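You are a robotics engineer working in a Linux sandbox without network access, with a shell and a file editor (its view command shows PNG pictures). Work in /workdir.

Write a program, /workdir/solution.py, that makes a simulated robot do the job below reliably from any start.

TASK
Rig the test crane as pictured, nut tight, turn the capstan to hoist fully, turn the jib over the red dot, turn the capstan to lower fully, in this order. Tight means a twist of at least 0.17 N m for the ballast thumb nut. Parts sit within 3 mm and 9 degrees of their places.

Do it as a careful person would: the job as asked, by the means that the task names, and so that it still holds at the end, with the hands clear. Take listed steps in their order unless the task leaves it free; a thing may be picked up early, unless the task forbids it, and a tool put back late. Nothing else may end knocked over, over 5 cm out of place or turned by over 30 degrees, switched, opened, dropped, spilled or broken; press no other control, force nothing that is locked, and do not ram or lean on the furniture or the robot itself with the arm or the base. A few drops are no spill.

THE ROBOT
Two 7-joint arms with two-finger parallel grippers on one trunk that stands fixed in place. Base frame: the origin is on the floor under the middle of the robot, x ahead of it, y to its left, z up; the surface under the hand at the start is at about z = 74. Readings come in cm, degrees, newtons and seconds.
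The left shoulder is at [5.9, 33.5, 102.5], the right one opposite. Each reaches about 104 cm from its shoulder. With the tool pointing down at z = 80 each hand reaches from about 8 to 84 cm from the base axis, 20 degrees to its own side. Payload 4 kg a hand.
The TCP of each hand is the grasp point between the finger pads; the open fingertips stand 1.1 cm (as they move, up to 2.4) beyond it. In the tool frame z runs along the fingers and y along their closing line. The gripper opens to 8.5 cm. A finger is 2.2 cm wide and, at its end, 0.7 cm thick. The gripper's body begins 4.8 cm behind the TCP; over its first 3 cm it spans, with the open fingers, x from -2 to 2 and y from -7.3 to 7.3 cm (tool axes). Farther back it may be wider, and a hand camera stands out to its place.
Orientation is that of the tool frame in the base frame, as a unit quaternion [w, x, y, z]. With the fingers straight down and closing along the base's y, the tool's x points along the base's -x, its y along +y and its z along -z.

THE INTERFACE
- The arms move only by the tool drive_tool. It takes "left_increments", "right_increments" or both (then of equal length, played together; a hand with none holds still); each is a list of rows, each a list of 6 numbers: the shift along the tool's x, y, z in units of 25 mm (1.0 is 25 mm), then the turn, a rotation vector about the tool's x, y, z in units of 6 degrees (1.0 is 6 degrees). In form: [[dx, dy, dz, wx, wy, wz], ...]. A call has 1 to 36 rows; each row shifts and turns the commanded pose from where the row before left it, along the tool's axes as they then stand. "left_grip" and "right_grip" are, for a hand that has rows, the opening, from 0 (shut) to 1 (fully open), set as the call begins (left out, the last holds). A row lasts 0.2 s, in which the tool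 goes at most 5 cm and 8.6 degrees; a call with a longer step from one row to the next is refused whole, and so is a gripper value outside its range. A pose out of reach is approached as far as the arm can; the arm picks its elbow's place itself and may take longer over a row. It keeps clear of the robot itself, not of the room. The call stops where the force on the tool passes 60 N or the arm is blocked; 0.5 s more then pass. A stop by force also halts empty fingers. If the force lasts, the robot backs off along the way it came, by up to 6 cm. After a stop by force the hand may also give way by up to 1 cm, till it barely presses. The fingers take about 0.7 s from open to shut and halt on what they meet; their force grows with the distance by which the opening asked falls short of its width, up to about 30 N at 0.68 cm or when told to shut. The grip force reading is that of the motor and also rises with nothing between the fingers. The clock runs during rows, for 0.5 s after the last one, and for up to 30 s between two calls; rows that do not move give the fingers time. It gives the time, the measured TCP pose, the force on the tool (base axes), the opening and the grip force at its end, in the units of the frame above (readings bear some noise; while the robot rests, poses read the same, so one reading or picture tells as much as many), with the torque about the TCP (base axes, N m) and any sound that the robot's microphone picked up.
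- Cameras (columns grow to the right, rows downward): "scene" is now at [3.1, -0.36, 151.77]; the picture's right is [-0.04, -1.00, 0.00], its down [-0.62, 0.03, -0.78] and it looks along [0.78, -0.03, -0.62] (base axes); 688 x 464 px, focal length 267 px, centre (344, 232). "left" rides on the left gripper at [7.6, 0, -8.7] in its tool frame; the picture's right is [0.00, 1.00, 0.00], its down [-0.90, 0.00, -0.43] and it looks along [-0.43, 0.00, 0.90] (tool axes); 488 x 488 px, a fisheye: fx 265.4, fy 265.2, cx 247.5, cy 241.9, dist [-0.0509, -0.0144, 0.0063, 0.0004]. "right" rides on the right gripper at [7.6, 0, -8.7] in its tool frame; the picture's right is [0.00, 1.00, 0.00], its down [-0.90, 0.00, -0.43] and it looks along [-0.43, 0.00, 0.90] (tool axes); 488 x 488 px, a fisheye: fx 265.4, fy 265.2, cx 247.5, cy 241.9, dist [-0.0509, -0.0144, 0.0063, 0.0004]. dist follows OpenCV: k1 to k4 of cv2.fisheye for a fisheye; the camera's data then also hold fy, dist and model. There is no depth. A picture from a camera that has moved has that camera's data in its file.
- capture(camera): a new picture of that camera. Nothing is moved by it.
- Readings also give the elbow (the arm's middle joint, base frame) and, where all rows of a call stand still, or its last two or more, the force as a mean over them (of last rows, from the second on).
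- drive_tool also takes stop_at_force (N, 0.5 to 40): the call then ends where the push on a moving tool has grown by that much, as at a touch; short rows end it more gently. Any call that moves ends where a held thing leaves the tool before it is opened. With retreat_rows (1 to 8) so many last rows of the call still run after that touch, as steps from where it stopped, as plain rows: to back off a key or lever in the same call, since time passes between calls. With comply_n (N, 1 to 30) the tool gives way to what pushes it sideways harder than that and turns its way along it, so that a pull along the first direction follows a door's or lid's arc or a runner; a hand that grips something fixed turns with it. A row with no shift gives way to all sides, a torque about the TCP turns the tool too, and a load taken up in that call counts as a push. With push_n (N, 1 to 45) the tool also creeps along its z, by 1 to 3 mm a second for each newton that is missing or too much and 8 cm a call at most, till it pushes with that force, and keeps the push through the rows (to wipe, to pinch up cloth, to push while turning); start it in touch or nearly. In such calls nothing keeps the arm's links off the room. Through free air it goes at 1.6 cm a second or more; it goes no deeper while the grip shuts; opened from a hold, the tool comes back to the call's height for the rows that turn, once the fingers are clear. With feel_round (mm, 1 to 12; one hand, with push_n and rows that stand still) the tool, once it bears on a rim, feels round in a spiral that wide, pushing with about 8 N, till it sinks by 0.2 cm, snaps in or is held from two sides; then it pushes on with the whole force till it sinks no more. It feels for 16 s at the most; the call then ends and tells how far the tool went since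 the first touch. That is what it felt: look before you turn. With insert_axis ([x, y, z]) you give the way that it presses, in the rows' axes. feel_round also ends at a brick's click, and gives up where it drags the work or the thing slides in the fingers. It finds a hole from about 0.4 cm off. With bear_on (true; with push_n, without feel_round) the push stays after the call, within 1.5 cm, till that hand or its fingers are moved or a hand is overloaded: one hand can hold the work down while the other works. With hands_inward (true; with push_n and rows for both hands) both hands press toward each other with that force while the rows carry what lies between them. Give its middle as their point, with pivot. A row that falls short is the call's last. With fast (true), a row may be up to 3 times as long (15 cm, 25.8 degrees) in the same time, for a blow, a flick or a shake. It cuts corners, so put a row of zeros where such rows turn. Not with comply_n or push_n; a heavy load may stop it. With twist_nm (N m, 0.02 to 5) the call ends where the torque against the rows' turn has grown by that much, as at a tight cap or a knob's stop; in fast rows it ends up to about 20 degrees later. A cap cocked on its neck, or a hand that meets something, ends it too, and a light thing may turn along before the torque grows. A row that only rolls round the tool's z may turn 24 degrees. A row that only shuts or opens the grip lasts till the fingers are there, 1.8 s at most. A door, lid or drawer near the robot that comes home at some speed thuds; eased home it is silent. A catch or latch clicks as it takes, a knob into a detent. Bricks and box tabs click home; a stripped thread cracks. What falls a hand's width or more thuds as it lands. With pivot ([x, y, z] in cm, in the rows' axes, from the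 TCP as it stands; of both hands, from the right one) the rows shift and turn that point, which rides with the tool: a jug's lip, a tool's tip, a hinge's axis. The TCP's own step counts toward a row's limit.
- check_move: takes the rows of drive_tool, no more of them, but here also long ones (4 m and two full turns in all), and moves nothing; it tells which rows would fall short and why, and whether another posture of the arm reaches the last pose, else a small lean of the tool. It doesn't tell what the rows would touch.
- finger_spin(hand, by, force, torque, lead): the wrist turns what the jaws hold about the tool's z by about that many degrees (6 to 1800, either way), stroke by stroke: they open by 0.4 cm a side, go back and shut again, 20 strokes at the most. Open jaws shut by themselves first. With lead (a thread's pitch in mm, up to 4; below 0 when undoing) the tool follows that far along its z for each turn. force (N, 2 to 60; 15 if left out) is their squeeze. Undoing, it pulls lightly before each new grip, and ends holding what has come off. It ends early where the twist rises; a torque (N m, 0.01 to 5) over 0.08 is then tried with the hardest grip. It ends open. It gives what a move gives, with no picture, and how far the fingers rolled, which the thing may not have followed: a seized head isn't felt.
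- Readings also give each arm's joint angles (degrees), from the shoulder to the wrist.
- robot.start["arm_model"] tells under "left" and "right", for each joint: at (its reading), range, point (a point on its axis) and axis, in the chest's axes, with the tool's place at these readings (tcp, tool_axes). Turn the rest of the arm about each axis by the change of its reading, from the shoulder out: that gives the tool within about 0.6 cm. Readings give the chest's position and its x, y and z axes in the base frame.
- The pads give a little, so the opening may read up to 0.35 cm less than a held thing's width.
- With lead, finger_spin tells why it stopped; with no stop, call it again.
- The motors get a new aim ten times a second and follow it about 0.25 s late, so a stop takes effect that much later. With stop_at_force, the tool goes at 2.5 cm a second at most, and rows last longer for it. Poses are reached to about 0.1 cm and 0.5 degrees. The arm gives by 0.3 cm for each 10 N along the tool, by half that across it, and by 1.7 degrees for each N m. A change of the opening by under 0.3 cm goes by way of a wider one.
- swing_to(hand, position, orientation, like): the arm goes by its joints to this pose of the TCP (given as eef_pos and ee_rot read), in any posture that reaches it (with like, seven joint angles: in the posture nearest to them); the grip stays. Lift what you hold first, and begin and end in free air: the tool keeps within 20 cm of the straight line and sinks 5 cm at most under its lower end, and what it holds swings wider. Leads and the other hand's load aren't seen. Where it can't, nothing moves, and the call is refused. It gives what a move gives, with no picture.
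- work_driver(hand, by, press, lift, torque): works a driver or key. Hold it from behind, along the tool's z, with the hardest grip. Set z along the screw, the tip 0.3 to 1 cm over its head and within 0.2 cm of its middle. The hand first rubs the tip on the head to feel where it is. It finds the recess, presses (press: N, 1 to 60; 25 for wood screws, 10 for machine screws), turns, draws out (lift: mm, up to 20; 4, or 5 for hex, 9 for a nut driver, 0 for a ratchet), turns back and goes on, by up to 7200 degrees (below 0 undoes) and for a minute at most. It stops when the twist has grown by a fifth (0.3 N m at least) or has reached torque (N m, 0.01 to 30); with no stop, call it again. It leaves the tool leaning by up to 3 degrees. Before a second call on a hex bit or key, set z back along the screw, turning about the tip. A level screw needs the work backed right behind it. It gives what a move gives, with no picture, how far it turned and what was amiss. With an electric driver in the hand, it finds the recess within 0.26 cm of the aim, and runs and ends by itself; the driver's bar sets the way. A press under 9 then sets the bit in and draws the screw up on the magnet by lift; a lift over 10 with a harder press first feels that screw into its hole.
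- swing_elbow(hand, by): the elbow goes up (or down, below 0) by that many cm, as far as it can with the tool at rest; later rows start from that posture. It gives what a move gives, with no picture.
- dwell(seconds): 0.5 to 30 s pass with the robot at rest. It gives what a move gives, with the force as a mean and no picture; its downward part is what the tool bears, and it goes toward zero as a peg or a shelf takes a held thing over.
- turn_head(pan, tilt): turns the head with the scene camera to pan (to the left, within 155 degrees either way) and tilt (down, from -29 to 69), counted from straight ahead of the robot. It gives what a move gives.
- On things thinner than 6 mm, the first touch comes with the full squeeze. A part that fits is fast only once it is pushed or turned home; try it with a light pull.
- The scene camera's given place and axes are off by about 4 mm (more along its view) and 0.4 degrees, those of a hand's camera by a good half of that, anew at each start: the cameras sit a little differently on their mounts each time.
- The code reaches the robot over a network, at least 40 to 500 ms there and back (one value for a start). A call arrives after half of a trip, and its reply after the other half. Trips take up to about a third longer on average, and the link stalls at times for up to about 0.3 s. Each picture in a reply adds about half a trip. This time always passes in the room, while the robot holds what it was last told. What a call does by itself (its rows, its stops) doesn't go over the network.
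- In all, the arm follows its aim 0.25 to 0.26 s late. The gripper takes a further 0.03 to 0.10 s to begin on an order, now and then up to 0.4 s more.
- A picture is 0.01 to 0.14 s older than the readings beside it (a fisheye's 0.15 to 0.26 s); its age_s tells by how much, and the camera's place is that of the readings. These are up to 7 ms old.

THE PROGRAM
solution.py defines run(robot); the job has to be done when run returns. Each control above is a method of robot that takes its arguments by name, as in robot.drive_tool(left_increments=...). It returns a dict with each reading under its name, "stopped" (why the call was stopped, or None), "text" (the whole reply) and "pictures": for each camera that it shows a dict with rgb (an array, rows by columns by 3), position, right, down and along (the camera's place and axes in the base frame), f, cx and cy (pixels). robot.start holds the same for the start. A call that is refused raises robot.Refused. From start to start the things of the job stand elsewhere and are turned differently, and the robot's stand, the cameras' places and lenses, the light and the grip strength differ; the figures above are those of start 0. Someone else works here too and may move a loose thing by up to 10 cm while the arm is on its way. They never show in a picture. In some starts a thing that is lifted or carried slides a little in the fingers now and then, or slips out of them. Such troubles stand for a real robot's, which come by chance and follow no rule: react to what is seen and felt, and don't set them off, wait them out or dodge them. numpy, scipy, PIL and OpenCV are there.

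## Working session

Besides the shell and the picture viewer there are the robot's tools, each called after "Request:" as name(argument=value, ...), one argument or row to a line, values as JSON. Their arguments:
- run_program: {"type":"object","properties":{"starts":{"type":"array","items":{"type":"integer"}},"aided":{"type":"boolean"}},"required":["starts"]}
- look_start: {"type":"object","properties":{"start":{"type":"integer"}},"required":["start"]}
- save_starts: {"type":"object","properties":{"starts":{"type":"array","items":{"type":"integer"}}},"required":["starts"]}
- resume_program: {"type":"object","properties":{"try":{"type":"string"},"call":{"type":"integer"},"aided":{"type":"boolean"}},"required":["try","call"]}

Start 0 reads:
clock: 0.0
left_eef_pos: [48.3, 24.9, 101.65]
left_ee_rot: [0.0, 0.0, 1.0, 0.0]
left_contact_force: [0.9, -0.5, 0.3]
left_wrist_torque: [-0.03, 0.02, -0.04]
left_gripper_width: 8.54
left_gripper_force: 0.1
left_joint angles: [-7.4, 20.4, -25.3, 89.2, 9.0, 72.4, 160.7]
left_elbow: [20.25, 35.36, 142.09]
right_eef_pos: [51.22, -18.11, 102.04]
right_ee_rot: [0.0, 0.0, 1.0, 0.0]
right_contact_force: [-0.3, 0.1, -0.8]
right_wrist_torque: [-0.03, -0.02, -0.03]
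right_gripper_width: 8.5
right_gripper_force: 0.0
right_joint angles: [-9.3, 31.0, -46.0, 79.3, 22.2, 78.9, 143.1]
right_elbow: [26.87, -37.31, 138.59]
chest position: [0.02, -0.01, 102.48]
chest axes: [[1.0, 0.0, 0.0], [0.0, 1.0, 0.0], [0.0, 0.0, 1.0]]
head pan, tilt: [-2.3, 38.4]
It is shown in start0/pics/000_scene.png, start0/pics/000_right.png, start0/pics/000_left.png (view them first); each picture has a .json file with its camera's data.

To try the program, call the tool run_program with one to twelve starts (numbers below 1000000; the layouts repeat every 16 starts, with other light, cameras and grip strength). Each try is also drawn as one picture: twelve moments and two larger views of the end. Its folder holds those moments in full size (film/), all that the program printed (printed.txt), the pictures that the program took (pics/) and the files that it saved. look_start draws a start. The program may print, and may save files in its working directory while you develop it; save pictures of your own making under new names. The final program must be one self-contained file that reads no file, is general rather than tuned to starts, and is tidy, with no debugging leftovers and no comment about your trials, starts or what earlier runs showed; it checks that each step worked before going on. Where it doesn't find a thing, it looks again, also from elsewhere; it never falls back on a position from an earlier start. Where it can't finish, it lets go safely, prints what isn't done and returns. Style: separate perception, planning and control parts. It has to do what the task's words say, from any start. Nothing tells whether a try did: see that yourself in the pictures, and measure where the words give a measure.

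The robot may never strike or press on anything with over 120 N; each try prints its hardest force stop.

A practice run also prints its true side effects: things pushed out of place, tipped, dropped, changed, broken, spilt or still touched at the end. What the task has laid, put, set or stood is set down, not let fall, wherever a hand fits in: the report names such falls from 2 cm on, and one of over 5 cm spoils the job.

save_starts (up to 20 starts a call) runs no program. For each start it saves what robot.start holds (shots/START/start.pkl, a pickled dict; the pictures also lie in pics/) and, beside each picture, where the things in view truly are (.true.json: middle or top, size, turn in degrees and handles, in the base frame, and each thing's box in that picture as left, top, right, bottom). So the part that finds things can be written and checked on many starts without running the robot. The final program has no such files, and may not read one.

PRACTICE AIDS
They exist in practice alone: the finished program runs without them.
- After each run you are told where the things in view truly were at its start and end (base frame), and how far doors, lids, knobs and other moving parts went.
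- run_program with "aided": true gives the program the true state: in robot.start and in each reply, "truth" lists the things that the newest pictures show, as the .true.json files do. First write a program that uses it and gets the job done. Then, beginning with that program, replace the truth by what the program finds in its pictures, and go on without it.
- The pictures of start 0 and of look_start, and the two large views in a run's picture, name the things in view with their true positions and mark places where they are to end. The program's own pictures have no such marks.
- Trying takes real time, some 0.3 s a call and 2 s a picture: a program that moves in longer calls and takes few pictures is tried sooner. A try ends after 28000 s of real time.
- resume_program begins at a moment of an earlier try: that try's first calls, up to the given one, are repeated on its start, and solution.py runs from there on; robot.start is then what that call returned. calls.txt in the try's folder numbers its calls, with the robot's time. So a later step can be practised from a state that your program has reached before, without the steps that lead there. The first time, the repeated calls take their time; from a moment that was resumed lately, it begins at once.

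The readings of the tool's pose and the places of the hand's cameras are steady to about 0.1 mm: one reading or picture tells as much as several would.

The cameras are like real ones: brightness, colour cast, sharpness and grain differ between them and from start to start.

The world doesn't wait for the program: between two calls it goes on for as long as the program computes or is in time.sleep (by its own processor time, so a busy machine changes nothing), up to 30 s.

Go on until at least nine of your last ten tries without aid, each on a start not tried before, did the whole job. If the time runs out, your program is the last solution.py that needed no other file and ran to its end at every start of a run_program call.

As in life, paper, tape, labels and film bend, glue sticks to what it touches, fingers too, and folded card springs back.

```bash
cd /workdir; ls -laR . | head -50; cat start0/pics/*.json; nproc; free -g; python3 -V; pip list 2>/dev/null
```

```text
.:
total 16
drwxr-xr-x  4 agent agent 4096 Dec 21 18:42 .
drwxr-xr-x 22 root  root  4096 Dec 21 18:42 ..
drwxr-xr-x  2 agent agent 4096 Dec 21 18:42 pics
drwxr-xr-x  3 agent agent 4096 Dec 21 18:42 start0

./pics:
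total 8
drwxr-xr-x 2 agent agent 4096 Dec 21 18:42 .
drwxr-xr-x 4 agent agent 4096 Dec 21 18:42 ..

./start0:
total 12
drwxr-xr-x 3 agent agent 4096 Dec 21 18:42 .
drwxr-xr-x 4 agent agent 4096 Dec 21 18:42 ..
drwxr-xr-x 2 agent agent 4096 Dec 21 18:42 pics

./start0/pics:
total 1084
drwxr-xr-x 2 agent agent   4096 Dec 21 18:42 .
drwxr-xr-x 3 agent agent   4096 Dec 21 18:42 ..
-rw-r--r-- 1 agent agent    270 Jan  1  1970 000_left.json
-rw-r--r-- 1 agent agent 323702 Jan  1  1970 000_left.png
-rw-r--r-- 1 agent agent    272 Jan  1  1970 000_right.json
-rw-r--r-- 1 agent agent 324977 Jan  1  1970 000_right.png
-rw-r--r-- 1 agent agent    194 Jan  1  1970 000_scene.json
-rw-r--r-- 1 agent agent 432487 Jan  1  1970 000_scene.png
{"position": [40.8, 25.02, 110.47], "right": [0.0002, 1.0, -0.0009], "down": [0.9027, 0.0002, 0.4303], "along": [0.4303, -0.0009, -0.9027], "f": 265.4, "cx": 247.5, "cy": 241.9, "fy": 265.2, "dist": [-0.0509, -0.0144, 0.0063, 0.0004], "model": "fisheye", "age_s": 0.208}{"position": [43.74, -17.99, 110.8], "right": [0.0006, 1.0, -0.0009], "down": [0.9026, -0.0002, 0.4303], "along": [0.4303, -0.0011, -0.9026], "f": 265.4, "cx": 247.5, "cy": 241.9, "fy": 265.2, "dist": [-0.0509, -0.0144, 0.0063, 0.0004], "model": "fisheye", "age_s": 0.217}{"position": [3.1, -0.36, 151.77], "right": [-0.0409, -0.9992, 0.0], "down": [-0.6201, 0.0254, -0.7841], "along": [0.7835, -0.0321, -0.6206], "f": 267.0, "cx": 344.0, "cy": 232.0, "age_s": 0.03}2
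               total        used        free      shared  buff/cache   available
Mem:               3           0           3           0           0           3
Swap:              0           0           0
Python 3.13.15
```

View /workdir/start0/pics/000_scene.png

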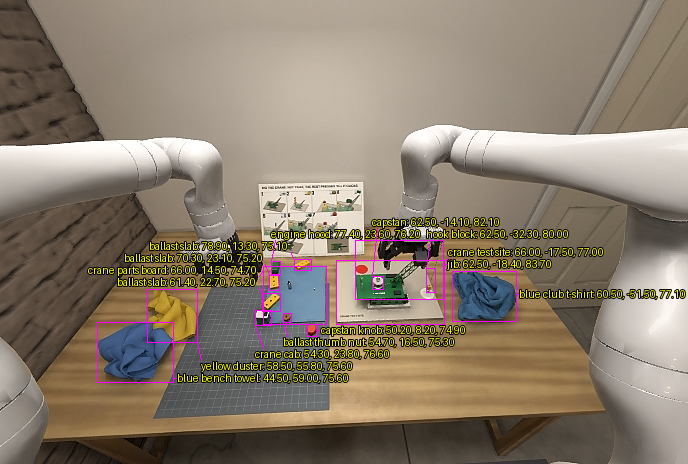

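View /workdir/start0/pics/000_right.png

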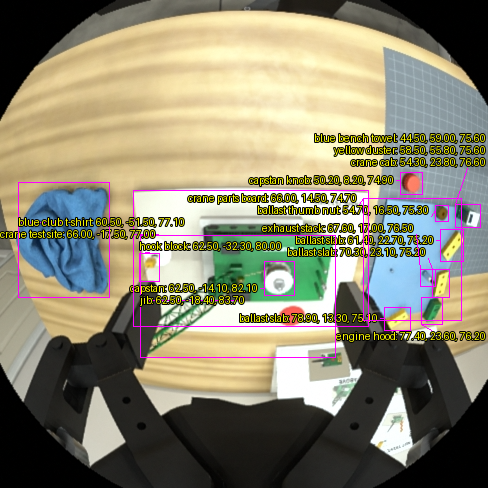

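View /workdir/start0/pics/000_left.png

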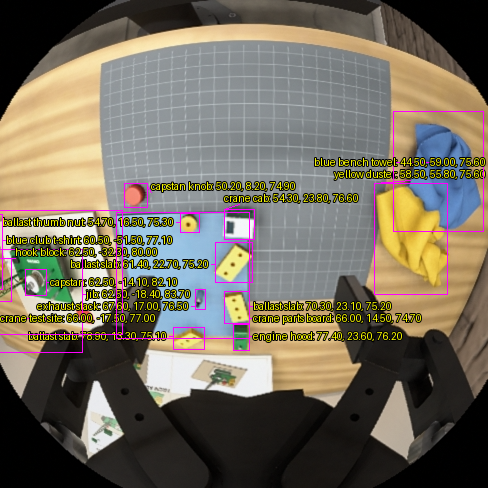

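Request:
save_starts(
  starts=[0,1,2,3,4,5,6,7,8,9,10,11,12,13,14,15],
)

```text
shots/0: start.pkl, pics/000_scene.true.json, pics/000_right.true.json, pics/000_left.true.json
shots/1: start.pkl, pics/000_scene.true.json, pics/000_right.true.json, pics/000_left.true.json
shots/2: start.pkl, pics/000_scene.true.json, pics/000_right.true.json, pics/000_left.true.json
shots/3: start.pkl, pics/000_scene.true.json, pics/000_right.true.json, pics/000_left.true.json
shots/4: start.pkl, pics/000_scene.true.json, pics/000_right.true.json, pics/000_left.true.json
shots/5: start.pkl, pics/000_scene.true.json, pics/000_right.true.json, pics/000_left.true.json
shots/6: start.pkl, pics/000_scene.true.json, pics/000_right.true.json, pics/000_left.true.json
shots/7: start.pkl, pics/000_scene.true.json, pics/000_right.true.json, pics/000_left.true.json
shots/8: start.pkl, pics/000_scene.true.json, pics/000_right.true.json, pics/000_left.true.json
shots/9: start.pkl, pics/000_scene.true.json, pics/000_right.true.json, pics/000_left.true.json
shots/10: start.pkl, pics/000_scene.true.json, pics/000_right.true.json, pics/000_left.true.json
shots/11: start.pkl, pics/000_scene.true.json, pics/000_right.true.json, pics/000_left.true.json
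shots/12: start.pkl, pics/000_scene.true.json, pics/000_right.true.json, pics/000_left.true.json
shots/13: start.pkl, pics/000_scene.true.json, pics/000_right.true.json, pics/000_left.true.json
shots/14: start.pkl, pics/000_scene.true.json, pics/000_right.true.json, pics/000_left.true.json
shots/15: start.pkl, pics/000_scene.true.json, pics/000_right.true.json, pics/000_left.true.json
```

Request:
look_start(
  start=1,
)

```text
clock: 0.0
left_eef_pos: [48.7, 24.11, 104.99]
left_ee_rot: [0.0, 0.0, 1.0, 0.0]
left_contact_force: [-0.5, 0.2, 0.4]
left_wrist_torque: [0.01, -0.03, 0.04]
left_gripper_width: 8.55
left_gripper_force: 0.0
left_joint angles: [-7.1, 20.1, -26.8, 83.5, 9.1, 78.5, 159.8]
left_elbow: [19.89, 35.33, 142.26]
right_eef_pos: [43.53, -14.8, 107.61]
right_ee_rot: [0.0, 0.0, 1.0, 0.0]
right_contact_force: [0.2, 0.4, 0.5]
right_wrist_torque: [0.03, -0.03, 0.01]
right_gripper_width: 8.51
right_gripper_force: 0.1
right_joint angles: [-2.0, 18.6, -39.0, 82.9, 11.7, 82.6, 142.9]
right_elbow: [19.2, -34.06, 142.65]
chest position: [-0.01, -0.01, 102.48]
chest axes: [[1.0, 0.0004, 0.0], [-0.0004, 1.0, 0.0], [0.0, 0.0, 1.0]]
head pan, tilt: [-1.0, 50.5]
pictures: runs/002_start1/pics/000_scene.png, runs/002_start1/pics/000_right.png, runs/002_start1/pics/000_left.png
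```

```bash
cd /workdir; ls -R shots/0; cat shots/0/pics/000_scene.true.json; echo; python3 -c "
import pickle
s=pickle.load(open('shots/0/start.pkl','rb'))
for k,v in s.items():
    if k=='pictures':
        for c,p in v.items(): print(c,{a:(b if a!='rgb' else b.shape) for a,b in p.items()})
    else: print(k,repr(v))
import numpy,scipy,cv2,PIL
print(numpy.__version__,scipy.__version__,cv2.__version__,PIL.__version__)
"; which gcc g++ cc
```

```text
shots/0:
pics
start.pkl

shots/0/pics:
000_left.json
000_left.png
000_left.true.json
000_right.json
000_right.png
000_right.true.json
000_scene.json
000_scene.png
000_scene.true.json
{"time_s": 0.0, "things": [{"name": "ballast slab", "centre": [70.3, 23.1, 75.2], "size": [3.0, 5.8, 1.2], "yaw": -77.0, "tilt": 0, "foot_top_z": [74.6, 75.8], "box": [269, 275, 279, 290]}, {"name": "ballast slab", "centre": [78.9, 13.3, 75.1], "size": [3.0, 5.8, 1.2], "yaw": 43.0, "tilt": 10, "foot_top_z": [74.0, 76.3], "box": [294, 259, 311, 270]}, {"name": "ballast slab", "centre": [61.4, 22.7, 75.2], "size": [3.0, 5.8, 1.2], "yaw": -125.0, "tilt": 0, "foot_top_z": [74.6, 75.8], "box": [262, 293, 280, 311]}, {"name": "ballast thumb nut", "centre": [54.7, 16.5, 75.3], "size": [2.4, 2.4, 1.5], "yaw": -48.0, "tilt": 0, "foot_top_z": [74.6, 76.1], "box": [283, 313, 291, 322]}, {"name": "engine hood", "centre": [77.4, 23.6, 76.2], "size": [5.0, 2.6, 3.2], "yaw": -2.0, "tilt": 0, "foot_top_z": [74.6, 77.8], "box": [271, 261, 280, 274]}, {"name": "exhaust stack", "centre": [67.6, 17.0, 76.5], "size": [1.3, 1.3, 3.8], "yaw": -147.0, "tilt": 0, "foot_top_z": [74.6, 78.4]}, {"name": "crane cab", "centre": [54.3, 23.8, 76.6], "size": [3.9, 2.7, 4.0], "yaw": -95.0, "tilt": 0, "foot_top_z": [74.6, 78.5], "box": [255, 310, 271, 325]}, {"name": "capstan knob",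 "centre": [50.2, 8.2, 74.9], "size": [3.0, 3.0, 1.8], "yaw": -119.0, "tilt": 0, "foot_top_z": [74.0, 75.8], "box": [307, 324, 317, 336]}, {"name": "capstan", "centre": [62.5, -14.1, 82.1], "moves": "turns", "axis": [0.0, 0.0, -1.0], "pivot": [62.5, -14.1, 80.7], "now": -0.0, "shut_open": [0.0, 300.0], "box": [372, 276, 383, 289]}, {"name": "jib", "centre": [62.5, -18.4, 83.7], "moves": "turns", "axis": [0.0, 0.0, 1.0], "pivot": [62.5, -17.5, 80.7], "now": 0.0, "shut_open": [0.0, 170.0], "box": [355, 240, 443, 299]}, {"name": "hook block", "centre": [62.5, -32.3, 80.0], "moves": "slides", "axis": [0.0, 0.0, 1.0], "now": -0.0, "shut_open": [-0.1, 8.2], "box": [426, 268, 435, 292]}, {"name": "crane test site", "centre": [66.0, -17.5, 77.0], "size": [35.0, 27.0, 6.0], "yaw": -90.0, "tilt": 0, "foot_top_z": [74.0, 80.0], "box": [336, 260, 444, 324]}, {"name": "crane parts board", "centre": [66.0, 14.5, 74.7], "size": [21.0, 25.0, 1.4], "yaw": -90.0, "tilt": 0, "foot_top_z": [74.0, 75.4], "box": [263, 266, 326, 324]}, {"name": "yellow duster", "centre": [58.5, 55.8, 75.6], "corners": [[48.6, 49.3, 74.4], [49.9, 44.5, 75.7], [67.7, 65.5, 75.8], [61.6, 64.6, 74.1]], "top_z": 78.8, "box": [147, 289, 197, 342]}, {"name": "blue club t-shirt", "centre": [60.5, -51.5, 77.1], "corners": [[51.0, -53.9, 77.3], [68.8, -60.2, 76.0], [71.8, -45.9, 74.2], [51.9, -40.4, 74.1]], "top_z": 84.4, "box": [452, 271, 516, 321]}, {"name": "blue bench towel", "centre": [44.5, 59.0, 75.6], "corners": [[36.9, 54.8, 75.7], [47.8, 49.5, 76.5], [55.6, 62.6, 74.3], [49.4, 74.1, 74.1]], "top_z": 79.2, "box": [97, 322, 173, 382]}]}
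stopped None
text 'clock: 0.0\nleft_eef_pos: [48.3, 24.9, 101.65]\nleft_ee_rot: [0.0, 0.0, 1.0, 0.0]\nleft_contact_force: [0.9, -0.5, 0.3]\nleft_wrist_torque: [-0.03, 0.02, -0.04]\nleft_gripper_width: 8.54\nleft_gripper_force: 0.1\nleft_joint angles: [-7.4, 20.4, -25.3, 89.2, 9.0, 72.4, 160.7]\nleft_elbow: [20.25, 35.36, 142.09]\nright_eef_pos: [51.22, -18.11, 102.04]\nright_ee_rot: [0.0, 0.0, 1.0, 0.0]\nright_contact_force: [-0.3, 0.1, -0.8]\nright_wrist_torque: [-0.03, -0.02, -0.03]\nright_gripper_width: 8.5\nright_gripper_force: 0.0\nright_joint angles: [-9.3, 31.0, -46.0, 79.3, 22.2, 78.9, 143.1]\nright_elbow: [26.87, -37.31, 138.59]\nchest position: [0.02, -0.01, 102.48]\nchest axes: [[1.0, 0.0, 0.0], [0.0, 1.0, 0.0], [0.0, 0.0, 1.0]]\nhead pan, tilt: [-2.3, 38.4]'
clock 0.0
left_eef_pos [48.3, 24.9, 101.65]
left_ee_rot [0.0, 0.0, 1.0, 0.0]
left_contact_force [0.9, -0.5, 0.3]
left_wrist_torque [-0.03, 0.02, -0.04]
left_gripper_width 8.54
left_gripper_force 0.1
left_joint angles [-7.4, 20.4, -25.3, 89.2, 9.0, 72.4, 160.7]
left_elbow [20.25, 35.36, 142.09]
right_eef_pos [51.22, -18.11, 102.04]
right_ee_rot [0.0, 0.0, 1.0, 0.0]
right_contact_force [-0.3, 0.1, -0.8]
right_wrist_torque [-0.03, -0.02, -0.03]
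right_gripper_width 8.5
right_gripper_force 0.0
right_joint angles [-9.3, 31.0, -46.0, 79.3, 22.2, 78.9, 143.1]
right_elbow [26.87, -37.31, 138.59]
chest position [0.02, -0.01, 102.48]
chest axes [[1.0, 0.0, 0.0], [0.0, 1.0, 0.0], [0.0, 0.0, 1.0]]
head pan, tilt [-2.3, 38.4]
scene {'position': array([  3.1 ,  -0.36, 151.77]), 'right': array([-0.0409, -0.9992,  0.    ]), 'down': array([-0.6201,  0.0254, -0.7841]), 'along': array([ 0.7835, -0.0321, -0.6206]), 'f': 267.0, 'cx': 344.0, 'cy': 232.0, 'age_s': 0.03, 'rgb': (464, 688, 3)}
right {'position': array([ 43.74, -17.99, 110.8 ]), 'right': array([ 6.e-04,  1.e+00, -9.e-04]), 'down': array([ 9.026e-01, -2.000e-04,  4.303e-01]), 'along': array([ 0.4303, -0.0011, -0.9026]), 'f': 265.4, 'cx': 247.5, 'cy': 241.9, 'fy': 265.2, 'dist': array([-0.0509, -0.0144,  0.0063,  0.0004]), 'model': 'fisheye', 'age_s': 0.217, 'rgb': (488, 488, 3)}
left {'position': array([ 40.8 ,  25.02, 110.47]), 'right': array([ 2.e-04,  1.e+00, -9.e-04]), 'down': array([9.027e-01, 2.000e-04, 4.303e-01]), 'along': array([ 4.303e-01, -9.000e-04, -9.027e-01]), 'f': 265.4, 'cx': 247.5, 'cy': 241.9, 'fy': 265.2, 'dist': array([-0.0509, -0.0144,  0.0063,  0.0004]), 'model': 'fisheye', 'age_s': 0.208, 'rgb': (488, 488, 3)}
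arm_model {'left': {'at': [-7.35, 20.4, -25.32, 89.22, 8.99, 72.4, 160.7], 'range': [[-175.0, 175.0], [-126.0, 126.0], [-175.0, 175.0], [2.0, 145.0], [-175.0, 175.0], [-117.0, 117.0], [-175.0, 175.0]], 'point': [[6.0, 33.0, -12.84], [5.93, 33.53, 0.0], [13.12, 35.1, 19.72], [20.21, 35.44, 39.53], [38.79, 28.26, 33.33], [48.31, 24.91, 30.12], [48.3, 24.89, 13.38]], 'axis': [[0.0, 0.0, -1.0], [-0.1279, 0.9918, 0.0], [0.3457, 0.0446, 0.9373], [0.2819, 0.9478, -0.1491], [0.8996, -0.3151, -0.3023], [0.3306, 0.9438, 0.0], [0.0, 0.0, -1.0]], 'slides': [False, False, False, False, False, False, False], 'tcp': [48.3, 24.89, -0.83], 'tool_axes': [[-1.0, 0.0, 0.0], [0.0, 1.0, 0.0], [0.0, 0.0, -1.0]]}, 'right': {'at': [-9.25, 31.0, -46.02, 79.3, 22.19, 78.91, 143.15], 'range': [[-175.0, 175.0], [-126.0, 126.0], [-175.0, 175.0], [2.0, 145.0], [-175.0, 175.0], [-117.0, 117.0], [-175.0, 175.0]], 'point': [[6.0, -33.0, -12.84], [5.91, -33.53, 0.0], [16.5, -35.9, 18.03], [26.88, -37.14, 36.3], [42.93, -24.38, 32.53], [51.24, -18.13, 30.5], [51.23, -18.11, 13.75]], 'axis': [[0.0, 0.0, 1.0], [0.1607, 0.987, 0.0], [-0.5083, 0.0828, -0.8572], [-0.4972, 0.7845, 0.3706], [-0.7853, -0.5885, 0.1922], [-0.5997, 0.8002, -0.0001], [-0.0001, 0.0, 1.0]], 'slides': [False, False, False, False, False, False, False], 'tcp': [51.23, -18.11, -0.45], 'tool_axes': [[-1.0, 0.0, -0.0001], [0.0, 1.0, 0.0], [0.0001, 0.0, -1.0]]}}
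2.3.5 1.16.1 4.12.0 12.3.0which: no gcc in (/usr/local/sbin:/usr/local/bin:/usr/sbin:/usr/bin:/sbin:/bin)
which: no g++ in (/usr/local/sbin:/usr/local/bin:/usr/sbin:/usr/bin:/sbin:/bin)
which: no cc in (/usr/local/sbin:/usr/local/bin:/usr/sbin:/usr/bin:/sbin:/bin)
```

View /workdir/runs/002_start1/pics/000_scene.png

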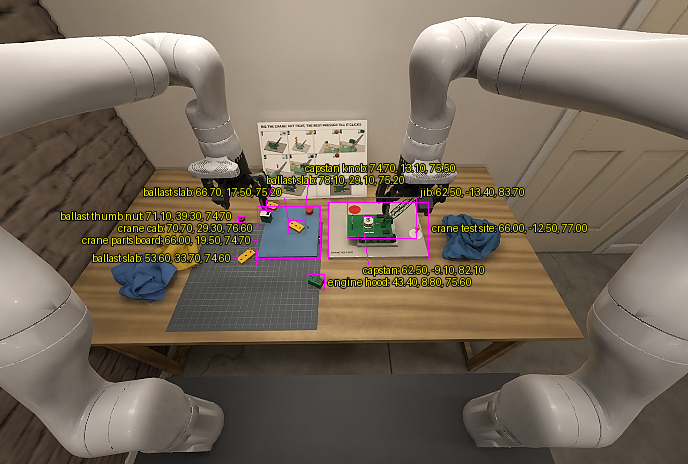

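```bash
cd /workdir; cat > tab.py <<'E'
import json,pickle
for s in range(16):
    T={}
    for c in ['scene','left','right']:
        for t in json.load(open(f'shots/{s}/pics/000_{c}.true.json'))['things']:
            T[(t['name'],tuple(t['centre']))]=t
    st=pickle.load(open(f'shots/{s}/start.pkl','rb'))
    print('---',s,st['left_eef_pos'],st['right_eef_pos'],st['chest position'],st['head pan, tilt'])
    for k,t in sorted(T.items()):
        print('   ',t['name'],t['centre'],t.get('size',''),t.get('yaw',''),t.get('tilt',''),t.get('foot_top_z',''),t.get('pivot',''),t.get('shut_open',''),t.get('now',''))
E
python3 tab.py
```

```text
--- 0 [48.3, 24.9, 101.65] [51.22, -18.11, 102.04] [0.02, -0.01, 102.48] [-2.3, 38.4]
    ballast slab [61.4, 22.7, 75.2] [3.0, 5.8, 1.2] -125.0 0 [74.6, 75.8]   
    ballast slab [70.3, 23.1, 75.2] [3.0, 5.8, 1.2] -77.0 0 [74.6, 75.8]   
    ballast slab [78.9, 13.3, 75.1] [3.0, 5.8, 1.2] 43.0 10 [74.0, 76.3]   
    ballast thumb nut [54.7, 16.5, 75.3] [2.4, 2.4, 1.5] -48.0 0 [74.6, 76.1]   
    blue bench towel [44.5, 59.0, 75.6]       
    blue club t-shirt [60.5, -51.5, 77.1]       
    capstan [62.5, -14.1, 82.1]     [62.5, -14.1, 80.7] [0.0, 300.0] -0.0
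    capstan knob [50.2, 8.2, 74.9] [3.0, 3.0, 1.8] -119.0 0 [74.0, 75.8]   
    crane cab [54.3, 23.8, 76.6] [3.9, 2.7, 4.0] -95.0 0 [74.6, 78.5]   
    crane parts board [66.0, 14.5, 74.7] [21.0, 25.0, 1.4] -90.0 0 [74.0, 75.4]   
    crane test site [66.0, -17.5, 77.0] [35.0, 27.0, 6.0] -90.0 0 [74.0, 80.0]   
    engine hood [77.4, 23.6, 76.2] [5.0, 2.6, 3.2] -2.0 0 [74.6, 77.8]   
    exhaust stack [67.6, 17.0, 76.5] [1.3, 1.3, 3.8] -147.0 0 [74.6, 78.4]   
    hook block [62.5, -32.3, 80.0]      [-0.1, 8.2] -0.0
    jib [62.5, -18.4, 83.7]     [62.5, -17.5, 80.7] [0.0, 170.0] 0.0
    yellow duster [58.5, 55.8, 75.6]       
--- 1 [48.7, 24.11, 104.99] [43.53, -14.8, 107.61] [-0.01, -0.01, 102.48] [-1.0, 50.5]
    ballast slab [53.6, 33.7, 74.6] [3.0, 5.8, 1.2] 50.0 0 [74.0, 75.2]   
    ballast slab [66.7, 17.5, 75.2] [3.0, 5.8, 1.2] -35.0 0 [74.6, 75.8]   
    ballast slab [78.1, 29.1, 75.2] [3.0, 5.8, 1.2] 156.0 0 [74.6, 75.8]   
    ballast thumb nut [71.1, 39.3, 74.7] [2.4, 2.4, 1.5] 19.0 0 [74.0, 75.5]   
    capstan [62.5, -9.1, 82.1]     [62.5, -9.1, 80.7] [0.0, 300.0] -0.0
    capstan knob [74.7, 13.1, 75.5] [3.0, 3.0, 1.8] -82.0 0 [74.6, 76.4]   
    crane cab [70.7, 29.3, 76.6] [3.9, 2.7, 4.0] -98.0 0 [74.6, 78.5]   
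    crane parts board [66.0, 19.5, 74.7] [21.0, 25.0, 1.4] -90.0 0 [74.0, 75.4]   
    crane test site [66.0, -12.5, 77.0] [35.0, 27.0, 6.0] -90.0 0 [74.0, 80.0]   
    engine hood [43.4, 8.8, 75.6] [5.0, 2.6, 3.2] 63.0 0 [74.0, 77.2]   
    exhaust stack [59.9, 8.2, 75.9] [1.3, 1.3, 3.8] -127.0 0 [74.0, 77.8]   
    hoist rope [62.5, -27.3, 93.6]     [62.5, -27.3, 99.7] [-60.0, 60.0] -0.0
    hook block [62.5, -27.3, 80.0]      [-0.1, 8.2] -0.0
    jib [62.5, -13.4, 83.7]     [62.5, -12.5, 80.7] [0.0, 170.0] 0.0
--- 2 [38.81, 67.08, 101.24] [43.29, -15.46, 106.19] [-0.0, -0.02, 102.46] [1.3, 40.0]
    ballast slab [52.4, 21.4, 75.0] [3.0, 5.8, 1.2] -155.0 10 [74.0, 76.0]   
    ballast slab [59.7, 8.3, 75.1] [3.0, 5.8, 1.2] -76.0 13 [74.0, 76.1]   
    ballast slab [76.9, 40.3, 74.6] [3.0, 5.8, 1.2] -178.0 0 [74.0, 75.2]   
    ballast thumb nut [54.8, 38.6, 74.7] [2.4, 2.4, 1.5] -135.0 0 [74.0, 75.5]   
    blue bench towel [44.5, 64.0, 75.6]       
    capstan [62.5, -9.1, 82.1]     [62.5, -9.1, 80.7] [0.0, 300.0] -0.0
    capstan knob [48.5, 30.9, 74.9] [3.0, 3.0, 1.8] 165.0 0 [74.0, 75.8]   
    crane cab [77.5, 16.5, 76.6] [3.9, 2.7, 4.0] -9.0 0 [74.6, 78.5]   
    crane test site [66.0, -12.5, 77.0] [35.0, 27.0, 6.0] -90.0 0 [74.0, 80.0]   
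    engine hood [75.1, 25.4, 76.2] [5.0, 2.6, 3.2] 142.0 0 [74.6, 77.8]   
    exhaust stack [81.8, 27.2, 75.9] [1.3, 1.3, 3.8] 10.0 0 [74.0, 77.8]   
    hoist rope [62.5, -27.3, 93.6]     [62.5, -27.3, 99.7] [-60.0, 60.0] -0.0
    hook block [62.5, -27.3, 80.0]      [-0.1, 8.2] -0.0
    jib [62.5, -13.4, 83.7]     [62.5, -12.5, 80.7] [0.0, 170.0] 0.0
    yellow duster [58.5, 60.8, 75.6]       
--- 3 [44.17, 12.77, 107.52] [48.31, -24.88, 107.76] [0.01, -0.01, 102.5] [-3.7, 49.3]
    ballast slab [44.8, 22.4, 74.6] [3.0, 5.8, 1.2] -167.0 0 [74.0, 75.2]   
    ballast slab [66.5, 11.5, 75.2] [3.0, 5.8, 1.2] 180.0 0 [74.6, 75.8]   
    ballast slab [75.9, 13.5, 75.2] [3.0, 5.8, 1.2] 136.0 0 [74.6, 75.8]   
    ballast thumb nut [59.5, 5.1, 75.3] [2.4, 2.4, 1.5] -103.0 0 [74.6, 76.1]   
    blue club t-shirt [60.5, -51.5, 77.1]       
    capstan [62.5, -14.1, 82.1]     [62.5, -14.1, 80.7] [0.0, 300.0] -0.0
    capstan knob [65.6, 18.4, 75.5] [3.0, 3.0, 1.8] 14.0 0 [74.6, 76.4]   
    crane cab [69.8, 34.2, 76.0] [3.9, 2.7, 4.0] -3.0 0 [74.0, 77.9]   
    crane parts board [66.0, 14.5, 74.7] [21.0, 25.0, 1.4] -90.0 0 [74.0, 75.4]   
    crane test site [66.0, -17.5, 77.0] [35.0, 27.0, 6.0] -90.0 0 [74.0, 80.0]   
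    engine hood [47.7, 4.9, 75.6] [5.0, 2.6, 3.2] -166.0 0 [74.0, 77.2]   
    exhaust stack [78.3, 25.7, 75.9] [1.3, 1.3, 3.8] 16.0 0 [74.0, 77.8]   
    hoist rope [62.5, -32.3, 93.6]     [62.5, -32.3, 99.7] [-60.0, 60.0] -0.0
    hook block [62.5, -32.3, 80.0]      [-0.1, 8.2] -0.0
    jib [62.5, -18.4, 83.7]     [62.5, -17.5, 80.7] [0.0, 170.0] 0.0
--- 4 [53.85, 7.23, 109.52] [48.37, -33.71, 99.7] [0.0, 0.01, 102.48] [-4.2, 51.5]
    ballast slab [43.9, 4.7, 74.6] [3.0, 5.8, 1.2] 43.0 0 [74.0, 75.2]   
    ballast slab [64.5, 0.4, 75.2] [3.0, 5.8, 1.2] -140.0 0 [74.6, 75.8]   
    ballast slab [65.2, 9.1, 75.2] [3.0, 5.8, 1.2] -66.0 0 [74.6, 75.8]   
    ballast thumb nut [50.2, 25.3, 74.7] [2.4, 2.4, 1.5] -71.0 0 [74.0, 75.5]   
    blue club t-shirt [55.5, -56.5, 77.1]       
    capstan [57.5, -19.1, 82.1]     [57.5, -19.1, 80.7] [0.0, 300.0] -0.0
    capstan knob [56.9, 12.2, 75.5] [3.0, 3.0, 1.8] -86.0 0 [74.6, 76.4]   
    crane cab [69.5, 19.2, 76.6] [3.9, 2.7, 4.0] 144.0 0 [74.6, 78.5]   
    crane parts board [61.0, 9.5, 74.7] [21.0, 25.0, 1.4] -90.0 0 [74.0, 75.4]   
    crane test site [61.0, -22.5, 77.0] [35.0, 27.0, 6.0] -90.0 0 [74.0, 80.0]   
    engine hood [56.9, 2.8, 76.2] [5.0, 2.6, 3.2] -114.0 0 [74.6, 77.8]   
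    exhaust stack [49.1, 18.5, 76.5] [1.3, 1.3, 3.8] -149.0 0 [74.6, 78.4]   
    hoist rope [57.5, -37.3, 93.6]     [57.5, -37.3, 99.7] [-60.0, 60.0] -0.0
    hook block [57.5, -37.3, 80.0]      [-0.1, 8.2] -0.0
    jib [57.5, -23.4, 83.7]     [57.5, -22.5, 80.7] [0.0, 170.0] 0.0
    leaflet [88.7, -0.5, 87.3] [42.0, 19.3, 26.5] -93.0 0 [74.0, 100.5]   
--- 5 [44.82, 10.29, 108.77] [49.54, -38.44, 101.15] [-0.0, 0.01, 102.45] [-2.9, 50.5]
    ballast slab [64.1, 13.6, 75.2] [3.0, 5.8, 1.2] -144.0 0 [74.6, 75.8]   
    ballast slab [71.8, 26.6, 74.6] [3.0, 5.8, 1.2] 45.0 0 [74.0, 75.2]   
    ballast slab [77.2, 0.6, 75.2] [3.0, 5.8, 1.2] -148.0 0 [74.6, 75.8]   
    ballast thumb nut [82.3, 26.7, 74.7] [2.4, 2.4, 1.5] -27.0 0 [74.0, 75.5]   
    blue club t-shirt [60.5, -56.5, 77.1]       
    capstan [62.5, -19.1, 82.1]     [62.5, -19.1, 80.7] [0.0, 300.0] -0.0
    capstan knob [76.3, 11.0, 75.5] [3.0, 3.0, 1.8] 8.0 0 [74.6, 76.4]   
    crane cab [44.1, 2.5, 76.0] [3.9, 2.7, 4.0] 36.0 0 [74.0, 77.9]   
    crane parts board [66.0, 9.5, 74.7] [21.0, 25.0, 1.4] -90.0 0 [74.0, 75.4]   
    crane test site [66.0, -22.5, 77.0] [35.0, 27.0, 6.0] -90.0 0 [74.0, 80.0]   
    engine hood [48.2, 11.2, 75.6] [5.0, 2.6, 3.2] 26.0 0 [74.0, 77.2]   
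    exhaust stack [60.0, 28.7, 75.9] [1.3, 1.3, 3.8] -32.0 0 [74.0, 77.8]   
    hoist rope [62.5, -37.3, 93.6]     [62.5, -37.3, 99.7] [-60.0, 60.0] -0.0
    hook block [62.5, -37.3, 80.0]      [-0.1, 8.2] -0.0
    jib [62.5, -23.4, 83.7]     [62.5, -22.5, 80.7] [0.0, 170.0] 0.0
--- 6 [43.7, 14.35, 106.99] [53.12, -38.61, 101.3] [0.01, -0.0, 102.49] [-2.8, 51.4]
    ballast slab [42.4, 12.3, 74.6] [3.0, 5.8, 1.2] 31.0 0 [74.0, 75.2]   
    ballast slab [54.2, 6.0, 75.2] [3.0, 5.8, 1.2] 106.0 0 [74.6, 75.8]   
    ballast slab [54.2, 25.2, 74.6] [3.0, 5.8, 1.2] -65.0 0 [74.0, 75.2]   
    ballast thumb nut [60.7, 17.6, 75.3] [2.4, 2.4, 1.5] -128.0 0 [74.6, 76.1]   
    blue club t-shirt [55.5, -56.5, 77.1]       
    capstan [57.5, -19.1, 82.1]     [57.5, -19.1, 80.7] [0.0, 300.0] -0.0
    capstan knob [75.9, 3.5, 74.9] [3.0, 3.0, 1.8] -177.0 0 [74.0, 75.8]   
    crane cab [66.2, 9.2, 76.6] [3.9, 2.7, 4.0] 44.0 0 [74.6, 78.5]   
    crane parts board [61.0, 9.5, 74.7] [21.0, 25.0, 1.4] -90.0 0 [74.0, 75.4]   
    crane test site [61.0, -22.5, 77.0] [35.0, 27.0, 6.0] -90.0 0 [74.0, 80.0]   
    engine hood [43.4, 4.0, 75.6] [5.0, 2.6, 3.2] 67.0 0 [74.0, 77.2]   
    exhaust stack [70.6, 4.8, 76.5] [1.3, 1.3, 3.8] 97.0 0 [74.6, 78.4]   
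    hoist rope [57.5, -37.3, 93.6]     [57.5, -37.3, 99.7] [-60.0, 60.0] -0.0
    hook block [57.5, -37.3, 80.0]      [-0.1, 8.2] -0.0
    jib [57.5, -23.4, 83.7]     [57.5, -22.5, 80.7] [0.0, 170.0] 0.0
--- 7 [50.91, 31.25, 104.62] [52.56, -13.71, 99.9] [-0.01, -0.0, 102.48] [-4.1, 50.3]
    ballast slab [47.4, 27.9, 74.6] [3.0, 5.8, 1.2] -113.0 0 [74.0, 75.2]   
    ballast slab [71.5, 15.7, 75.2] [3.0, 5.8, 1.2] -6.0 0 [74.6, 75.8]   
    ballast slab [81.2, 31.7, 74.6] [3.0, 5.8, 1.2] 110.0 0 [74.0, 75.2]   
    ballast thumb nut [79.9, 8.8, 75.2] [2.4, 2.4, 1.5] 73.0 90 [73.7, 76.7]   
    blue club t-shirt [60.5, -46.5, 77.1]       
    capstan [62.5, -9.1, 82.1]     [62.5, -9.1, 80.7] [0.0, 300.0] -0.0
    capstan knob [79.3, 24.8, 75.3] [3.0, 3.0, 1.8] -165.0 17 [73.9, 76.7]   
    crane cab [64.5, 32.8, 75.3] [3.9, 2.7, 4.0] -147.0 89 [73.9, 76.7]   
    crane parts board [66.0, 19.5, 74.7] [21.0, 25.0, 1.4] -90.0 0 [74.0, 75.4]   
    crane test site [66.0, -12.5, 77.0] [35.0, 27.0, 6.0] -90.0 0 [74.0, 80.0]   
    engine hood [60.7, 19.1, 76.2] [5.0, 2.6, 3.2] -15.0 0 [74.6, 77.8]   
    exhaust stack [52.6, 20.5, 75.9] [1.3, 1.3, 3.8] 63.0 0 [74.0, 77.8]   
    hoist rope [62.5, -27.3, 93.6]     [62.5, -27.3, 99.7] [-60.0, 60.0] -0.0
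    hook block [62.5, -27.3, 80.0]      [-0.1, 8.2] -0.0
    jib [62.5, -13.4, 83.7]     [62.5, -12.5, 80.7] [0.0, 170.0] 0.0
    yellow duster [58.5, 60.9, 75.6]       
--- 8 [49.04, 23.43, 106.51] [43.8, -13.99, 104.37] [0.0, 0.0, 102.5] [-2.5, 51.9]
    ballast slab [57.2, 36.7, 74.6] [3.0, 5.8, 1.2] -76.0 0 [74.0, 75.2]   
    ballast slab [65.0, 10.9, 75.2] [3.0, 5.8, 1.2] 175.0 0 [74.6, 75.8]   
    ballast slab [71.4, 28.6, 75.2] [3.0, 5.8, 1.2] -144.0 0 [74.6, 75.8]   
    ballast thumb nut [72.3, 35.1, 74.7] [2.4, 2.4, 1.5] -32.0 0 [74.0, 75.5]   
    blue club t-shirt [55.5, -46.5, 77.1]       
    capstan [57.5, -9.1, 82.1]     [57.5, -9.1, 80.7] [0.0, 300.0] -0.0
    capstan knob [53.2, 8.5, 75.4] [3.0, 3.0, 1.8] 70.0 20 [73.8, 76.9]   
    crane cab [45.9, 9.7, 75.3] [3.9, 2.7, 4.0] 116.0 89 [73.9, 76.7]   
    crane parts board [61.0, 19.5, 74.7] [21.0, 25.0, 1.4] -90.0 0 [74.0, 75.4]   
    crane test site [61.0, -12.5, 77.0] [35.0, 27.0, 6.0] -90.0 0 [74.0, 80.0]   
    engine hood [41.9, 22.2, 75.6] [5.0, 2.6, 3.2] 60.0 0 [74.0, 77.2]   
    exhaust stack [58.9, 16.7, 76.5] [1.3, 1.3, 3.8] -72.0 0 [74.6, 78.4]   
    hoist rope [57.5, -27.3, 93.6]     [57.5, -27.3, 99.7] [-60.0, 60.0] -0.0
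    hook block [57.5, -27.3, 80.0]      [-0.1, 8.2] -0.0
    jib [57.5, -13.4, 83.7]     [57.5, -12.5, 80.7] [0.0, 170.0] 0.0
--- 9 [50.84, 19.14, 104.16] [47.99, -25.51, 101.01] [-0.0, -0.01, 102.48] [-13.0, 56.1]
    ballast slab [45.9, 21.6, 74.9] [3.0, 5.8, 1.2] -67.0 6 [74.0, 75.9]   
    ballast slab [67.4, 12.2, 75.2] [3.0, 5.8, 1.2] 42.0 0 [74.6, 75.8]   
    ballast slab [75.3, 24.6, 74.9] [3.0, 5.8, 1.2] -10.0 9 [74.0, 75.8]   
    ballast thumb nut [44.8, 27.4, 74.7] [2.4, 2.4, 1.5] -30.0 0 [74.0, 75.5]   
    blue club t-shirt [55.5, -51.5, 77.1]       
    capstan [57.5, -14.1, 82.1]     [57.5, -14.1, 80.7] [0.0, 300.0] -0.0
    capstan knob [66.0, 24.5, 75.5] [3.0, 3.0, 1.8] 65.0 0 [74.6, 76.4]   
    crane cab [47.6, 4.4, 76.4] [3.9, 2.7, 4.0] 156.0 12 [74.0, 78.8]   
    crane parts board [61.0, 14.5, 74.7] [21.0, 25.0, 1.4] -90.0 0 [74.0, 75.4]   
    crane test site [61.0, -17.5, 77.0] [35.0, 27.0, 6.0] -90.0 0 [74.0, 80.0]   
    engine hood [56.0, 10.1, 76.2] [5.0, 2.6, 3.2] -111.0 0 [74.6, 77.8]   
    exhaust stack [65.6, 18.5, 76.5] [1.3, 1.3, 3.8] 36.0 0 [74.6, 78.4]   
    hoist rope [57.5, -32.3, 93.6]     [57.5, -32.3, 99.7] [-60.0, 60.0] -0.0
    hook block [57.5, -32.3, 80.0]      [-0.1, 8.2] -0.0
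    jib [57.5, -18.4, 83.7]     [57.5, -17.5, 80.7] [0.0, 170.0] 0.0
--- 10 [51.6, 17.08, 100.87] [43.3, -15.52, 109.78] [0.01, -0.0, 102.49] [-1.8, 50.0]
    ballast slab [53.0, 15.3, 75.0] [3.0, 5.8, 1.2] -180.0 19 [74.0, 76.1]   
    ballast slab [65.5, 33.7, 74.6] [3.0, 5.8, 1.2] -96.0 0 [74.0, 75.2]   
    ballast slab [71.9, 18.6, 75.2] [3.0, 5.8, 1.2] -35.0 0 [74.6, 75.8]   
    ballast thumb nut [61.0, 13.6, 75.3] [2.4, 2.4, 1.5] 5.0 0 [74.6, 76.1]   
    capstan [62.5, -14.1, 82.1]     [62.5, -14.1, 80.7] [0.0, 300.0] -0.0
    capstan knob [53.0, 24.0, 75.4] [3.0, 3.0, 1.8] 129.0 21 [73.8, 77.0]   
    crane cab [76.3, 32.2, 76.0] [3.9, 2.7, 4.0] -34.0 0 [74.0, 77.9]   
    crane parts board [66.0, 14.5, 74.7] [21.0, 25.0, 1.4] -90.0 0 [74.0, 75.4]   
    crane test site [66.0, -17.5, 77.0] [35.0, 27.0, 6.0] -90.0 0 [74.0, 80.0]   
    engine hood [79.2, 24.8, 75.9] [5.0, 2.6, 3.2] -77.0 17 [74.0, 77.8]   
    exhaust stack [42.9, 4.8, 75.9] [1.3, 1.3, 3.8] 6.0 0 [74.0, 77.8]   
    hoist rope [62.5, -32.3, 93.6]     [62.5, -32.3, 99.7] [-60.0, 60.0] -0.0
    hook block [62.5, -32.3, 80.0]      [-0.1, 8.2] -0.0
    jib [62.5, -18.4, 83.7]     [62.5, -17.5, 80.7] [0.0, 170.0] 0.0
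--- 11 [45.26, 8.19, 104.25] [53.13, -33.32, 100.13] [0.01, 0.0, 102.49] [-11.4, 47.5]
    ballast slab [45.9, 8.3, 74.6] [3.0, 5.8, 1.2] -127.0 0 [74.0, 75.2]   
    ballast slab [66.9, 3.7, 75.2] [3.0, 5.8, 1.2] -154.0 0 [74.6, 75.8]   
    ballast slab [86.2, 17.3, 74.6] [3.0, 5.8, 1.2] 130.0 0 [74.0, 75.2]   
    ballast thumb nut [56.0, -2.4, 75.3] [2.4, 2.4, 1.5] 150.0 0 [74.6, 76.1]   
    blue club t-shirt [60.5, -61.5, 77.1]       
    capstan [62.5, -24.1, 82.1]     [62.5, -24.1, 80.7] [0.0, 300.0] -0.0
    capstan knob [55.8, 16.1, 75.2] [3.0, 3.0, 1.8] 174.0 15 [74.0, 76.5]   
    crane cab [67.8, 20.3, 76.0] [3.9, 2.7, 4.0] -17.0 0 [74.0, 77.9]   
    crane parts board [66.0, 4.5, 74.7] [21.0, 25.0, 1.4] -90.0 0 [74.0, 75.4]   
    crane test site [66.0, -27.5, 77.0] [35.0, 27.0, 6.0] -90.0 0 [74.0, 80.0]   
    engine hood [48.8, 0.9, 75.6] [5.0, 2.6, 3.2] 69.0 0 [74.0, 77.2]   
    exhaust stack [64.2, -7.4, 75.9] [1.3, 1.3, 3.8] 90.0 0 [74.0, 77.8]   
    hoist rope [62.5, -42.3, 93.6]     [62.5, -42.3, 99.7] [-60.0, 60.0] -0.0
    hook block [62.5, -42.3, 80.0]      [-0.1, 8.2] -0.0
    jib [62.5, -28.4, 83.7]     [62.5, -27.5, 80.7] [0.0, 170.0] 0.0
--- 12 [42.59, 17.32, 107.06] [42.89, -16.61, 105.82] [-0.0, 0.01, 102.48] [8.6, 50.4]
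    ballast slab [46.6, 16.1, 75.0] [3.0, 5.8, 1.2] 102.0 7 [74.0, 76.0]   
    ballast slab [65.9, 30.6, 75.1] [3.0, 5.8, 1.2] 166.0 9 [74.0, 76.2]   
    ballast slab [72.4, 30.7, 75.1] [3.0, 5.8, 1.2] -13.0 9 [74.0, 76.2]   
    ballast thumb nut [57.5, 38.3, 74.7] [2.4, 2.4, 1.5] 19.0 0 [74.0, 75.5]   
    blue club t-shirt [55.5, -46.5, 77.1]       
    capstan [57.5, -9.1, 82.1]     [57.5, -9.1, 80.7] [0.0, 300.0] -0.0
    capstan knob [51.1, 23.7, 75.5] [3.0, 3.0, 1.8] 122.0 0 [74.6, 76.4]   
    crane cab [54.6, 29.6, 76.6] [3.9, 2.7, 4.0] -116.0 0 [74.6, 78.5]   
    crane parts board [61.0, 19.5, 74.7] [21.0, 25.0, 1.4] -90.0 0 [74.0, 75.4]   
    crane test site [61.0, -12.5, 77.0] [35.0, 27.0, 6.0] -90.0 0 [74.0, 80.0]   
    engine hood [39.0, 24.4, 75.6] [5.0, 2.6, 3.2] 12.0 0 [74.0, 77.2]   
    exhaust stack [69.0, 18.2, 76.5] [1.3, 1.3, 3.8] 172.0 0 [74.6, 78.4]   
    hoist rope [57.5, -27.3, 93.6]     [57.5, -27.3, 99.7] [-60.0, 60.0] -0.0
    hook block [57.5, -27.3, 80.0]      [-0.1, 8.2] -0.0
    jib [57.5, -13.4, 83.7]     [57.5, -12.5, 80.7] [0.0, 170.0] 0.0
--- 13 [48.48, 24.56, 104.1] [44.51, -11.63, 103.48] [-0.0, 0.02, 102.47] [5.3, 49.7]
    ballast slab [41.3, 33.1, 74.6] [3.0, 5.8, 1.2] -136.0 0 [74.0, 75.2]   
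    ballast slab [79.0, 29.1, 75.1] [3.0, 5.8, 1.2] -95.0 10 [74.0, 76.2]   
    ballast slab [86.7, 36.3, 74.6] [3.0, 5.8, 1.2] -61.0 0 [74.0, 75.2]   
    ballast thumb nut [46.7, 17.3, 74.7] [2.4, 2.4, 1.5] 28.0 0 [74.0, 75.5]   
    capstan [62.5, -9.1, 82.1]     [62.5, -9.1, 80.7] [0.0, 300.0] -0.0
    capstan knob [56.4, 9.4, 75.5] [3.0, 3.0, 1.8] 80.0 0 [74.6, 76.4]   
    crane cab [48.6, 10.6, 76.0] [3.9, 2.7, 4.0] -85.0 0 [74.0, 77.9]   
    crane parts board [66.0, 19.5, 74.7] [21.0, 25.0, 1.4] -90.0 0 [74.0, 75.4]   
    crane test site [66.0, -12.5, 77.0] [35.0, 27.0, 6.0] -90.0 0 [74.0, 80.0]   
    engine hood [70.8, 40.0, 75.6] [5.0, 2.6, 3.2] -169.0 0 [74.0, 77.2]   
    exhaust stack [67.7, 9.9, 76.5] [1.3, 1.3, 3.8] 165.0 0 [74.6, 78.4]   
    hoist rope [62.5, -27.3, 93.6]     [62.5, -27.3, 99.7] [-60.0, 60.0] -0.0
    hook block [62.5, -27.3, 80.0]      [-0.1, 8.2] -0.0
    jib [62.5, -13.4, 83.7]     [62.5, -12.5, 80.7] [0.0, 170.0] 0.0
--- 14 [50.88, 19.11, 101.33] [41.9, -18.99, 106.88] [-0.01, 0.01, 102.48] [3.5, 48.0]
    ballast slab [49.4, 16.9, 74.6] [3.0, 5.8, 1.2] 16.0 0 [74.0, 75.2]   
    ballast slab [51.0, 37.5, 74.6] [3.0, 5.8, 1.2] -148.0 0 [74.0, 75.2]   
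    ballast slab [66.8, 39.0, 74.6] [3.0, 5.8, 1.2] -44.0 0 [74.0, 75.2]   
    ballast thumb nut [55.4, 24.6, 75.3] [2.4, 2.4, 1.5] 17.0 0 [74.6, 76.1]   
    blue club t-shirt [60.5, -46.5, 77.1]       
    capstan [62.5, -9.1, 82.1]     [62.5, -9.1, 80.7] [0.0, 300.0] -0.0
    capstan knob [63.5, 13.8, 75.5] [3.0, 3.0, 1.8] 110.0 0 [74.6, 76.4]   
    crane cab [47.9, 26.0, 76.0] [3.9, 2.7, 4.0] -76.0 0 [74.0, 77.9]   
    crane parts board [66.0, 19.5, 74.7] [21.0, 25.0, 1.4] -90.0 0 [74.0, 75.4]   
    crane test site [66.0, -12.5, 77.0] [35.0, 27.0, 6.0] -90.0 0 [74.0, 80.0]   
    engine hood [72.1, 27.4, 76.2] [5.0, 2.6, 3.2] 122.0 0 [74.6, 77.8]   
    exhaust stack [80.4, 13.3, 75.9] [1.3, 1.3, 3.8] 38.0 0 [74.0, 77.8]   
    hoist rope [62.5, -27.3, 93.6]     [62.5, -27.3, 99.7] [-60.0, 60.0] -0.0
    hook block [62.5, -27.3, 80.0]      [-0.1, 8.2] -0.0
    jib [62.5, -13.4, 83.7]     [62.5, -12.5, 80.7] [0.0, 170.0] 0.0
--- 15 [42.93, 16.5, 109.01] [43.53, -14.84, 109.82] [0.0, 0.0, 102.48] [4.1, 50.5]
    ballast slab [42.5, 35.3, 74.6] [3.0, 5.8, 1.2] 54.0 0 [74.0, 75.2]   
    ballast slab [57.0, 11.0, 75.2] [3.0, 5.8, 1.2] -95.0 0 [74.6, 75.8]   
    ballast slab [71.3, 35.4, 74.6] [3.0, 5.8, 1.2] -89.0 0 [74.0, 75.2]   
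    ballast thumb nut [63.2, 28.4, 75.3] [2.4, 2.4, 1.5] -117.0 0 [74.6, 76.1]   
    capstan [57.5, -9.1, 82.1]     [57.5, -9.1, 80.7] [0.0, 300.0] -0.0
    capstan knob [72.6, 27.1, 75.5] [3.0, 3.0, 1.8] 11.0 0 [74.6, 76.4]   
    crane cab [59.6, 22.8, 76.6] [3.9, 2.7, 4.0] 86.0 0 [74.6, 78.5]   
    crane parts board [61.0, 19.5, 74.7] [21.0, 25.0, 1.4] -90.0 0 [74.0, 75.4]   
    crane test site [61.0, -12.5, 77.0] [35.0, 27.0, 6.0] -90.0 0 [74.0, 80.0]   
    engine hood [50.5, 25.8, 76.2] [5.0, 2.6, 3.2] 178.0 0 [74.6, 77.8]   
    exhaust stack [49.0, 19.5, 76.5] [1.3, 1.3, 3.8] 164.0 0 [74.6, 78.4]   
    hoist rope [57.5, -27.3, 93.6]     [57.5, -27.3, 99.7] [-60.0, 60.0] -0.0
    hook block [57.5, -27.3, 80.0]      [-0.1, 8.2] -0.0
    jib [57.5, -13.4, 83.7]     [57.5, -12.5, 80.7] [0.0, 170.0] 0.0
```

```bash
cd /workdir; python3 -c "
from PIL import Image
ims=[Image.open(f'shots/{s}/pics/000_scene.png').crop((150,110,530,370)).resize((494,338),Image.LANCZOS) for s in range(16)]
W=Image.new('RGB',(494*4,338*4))
for i,im in enumerate(ims): W.paste(im,((i%4)*494,(i//4)*338))
W.save('pics/all_scene.png')
Image.open('shots/0/pics/000_scene.png').crop((240,170,460,340)).resize((1320,1020),Image.LANCZOS).save('pics/z0.png')
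"
```

```text
(no output)
```

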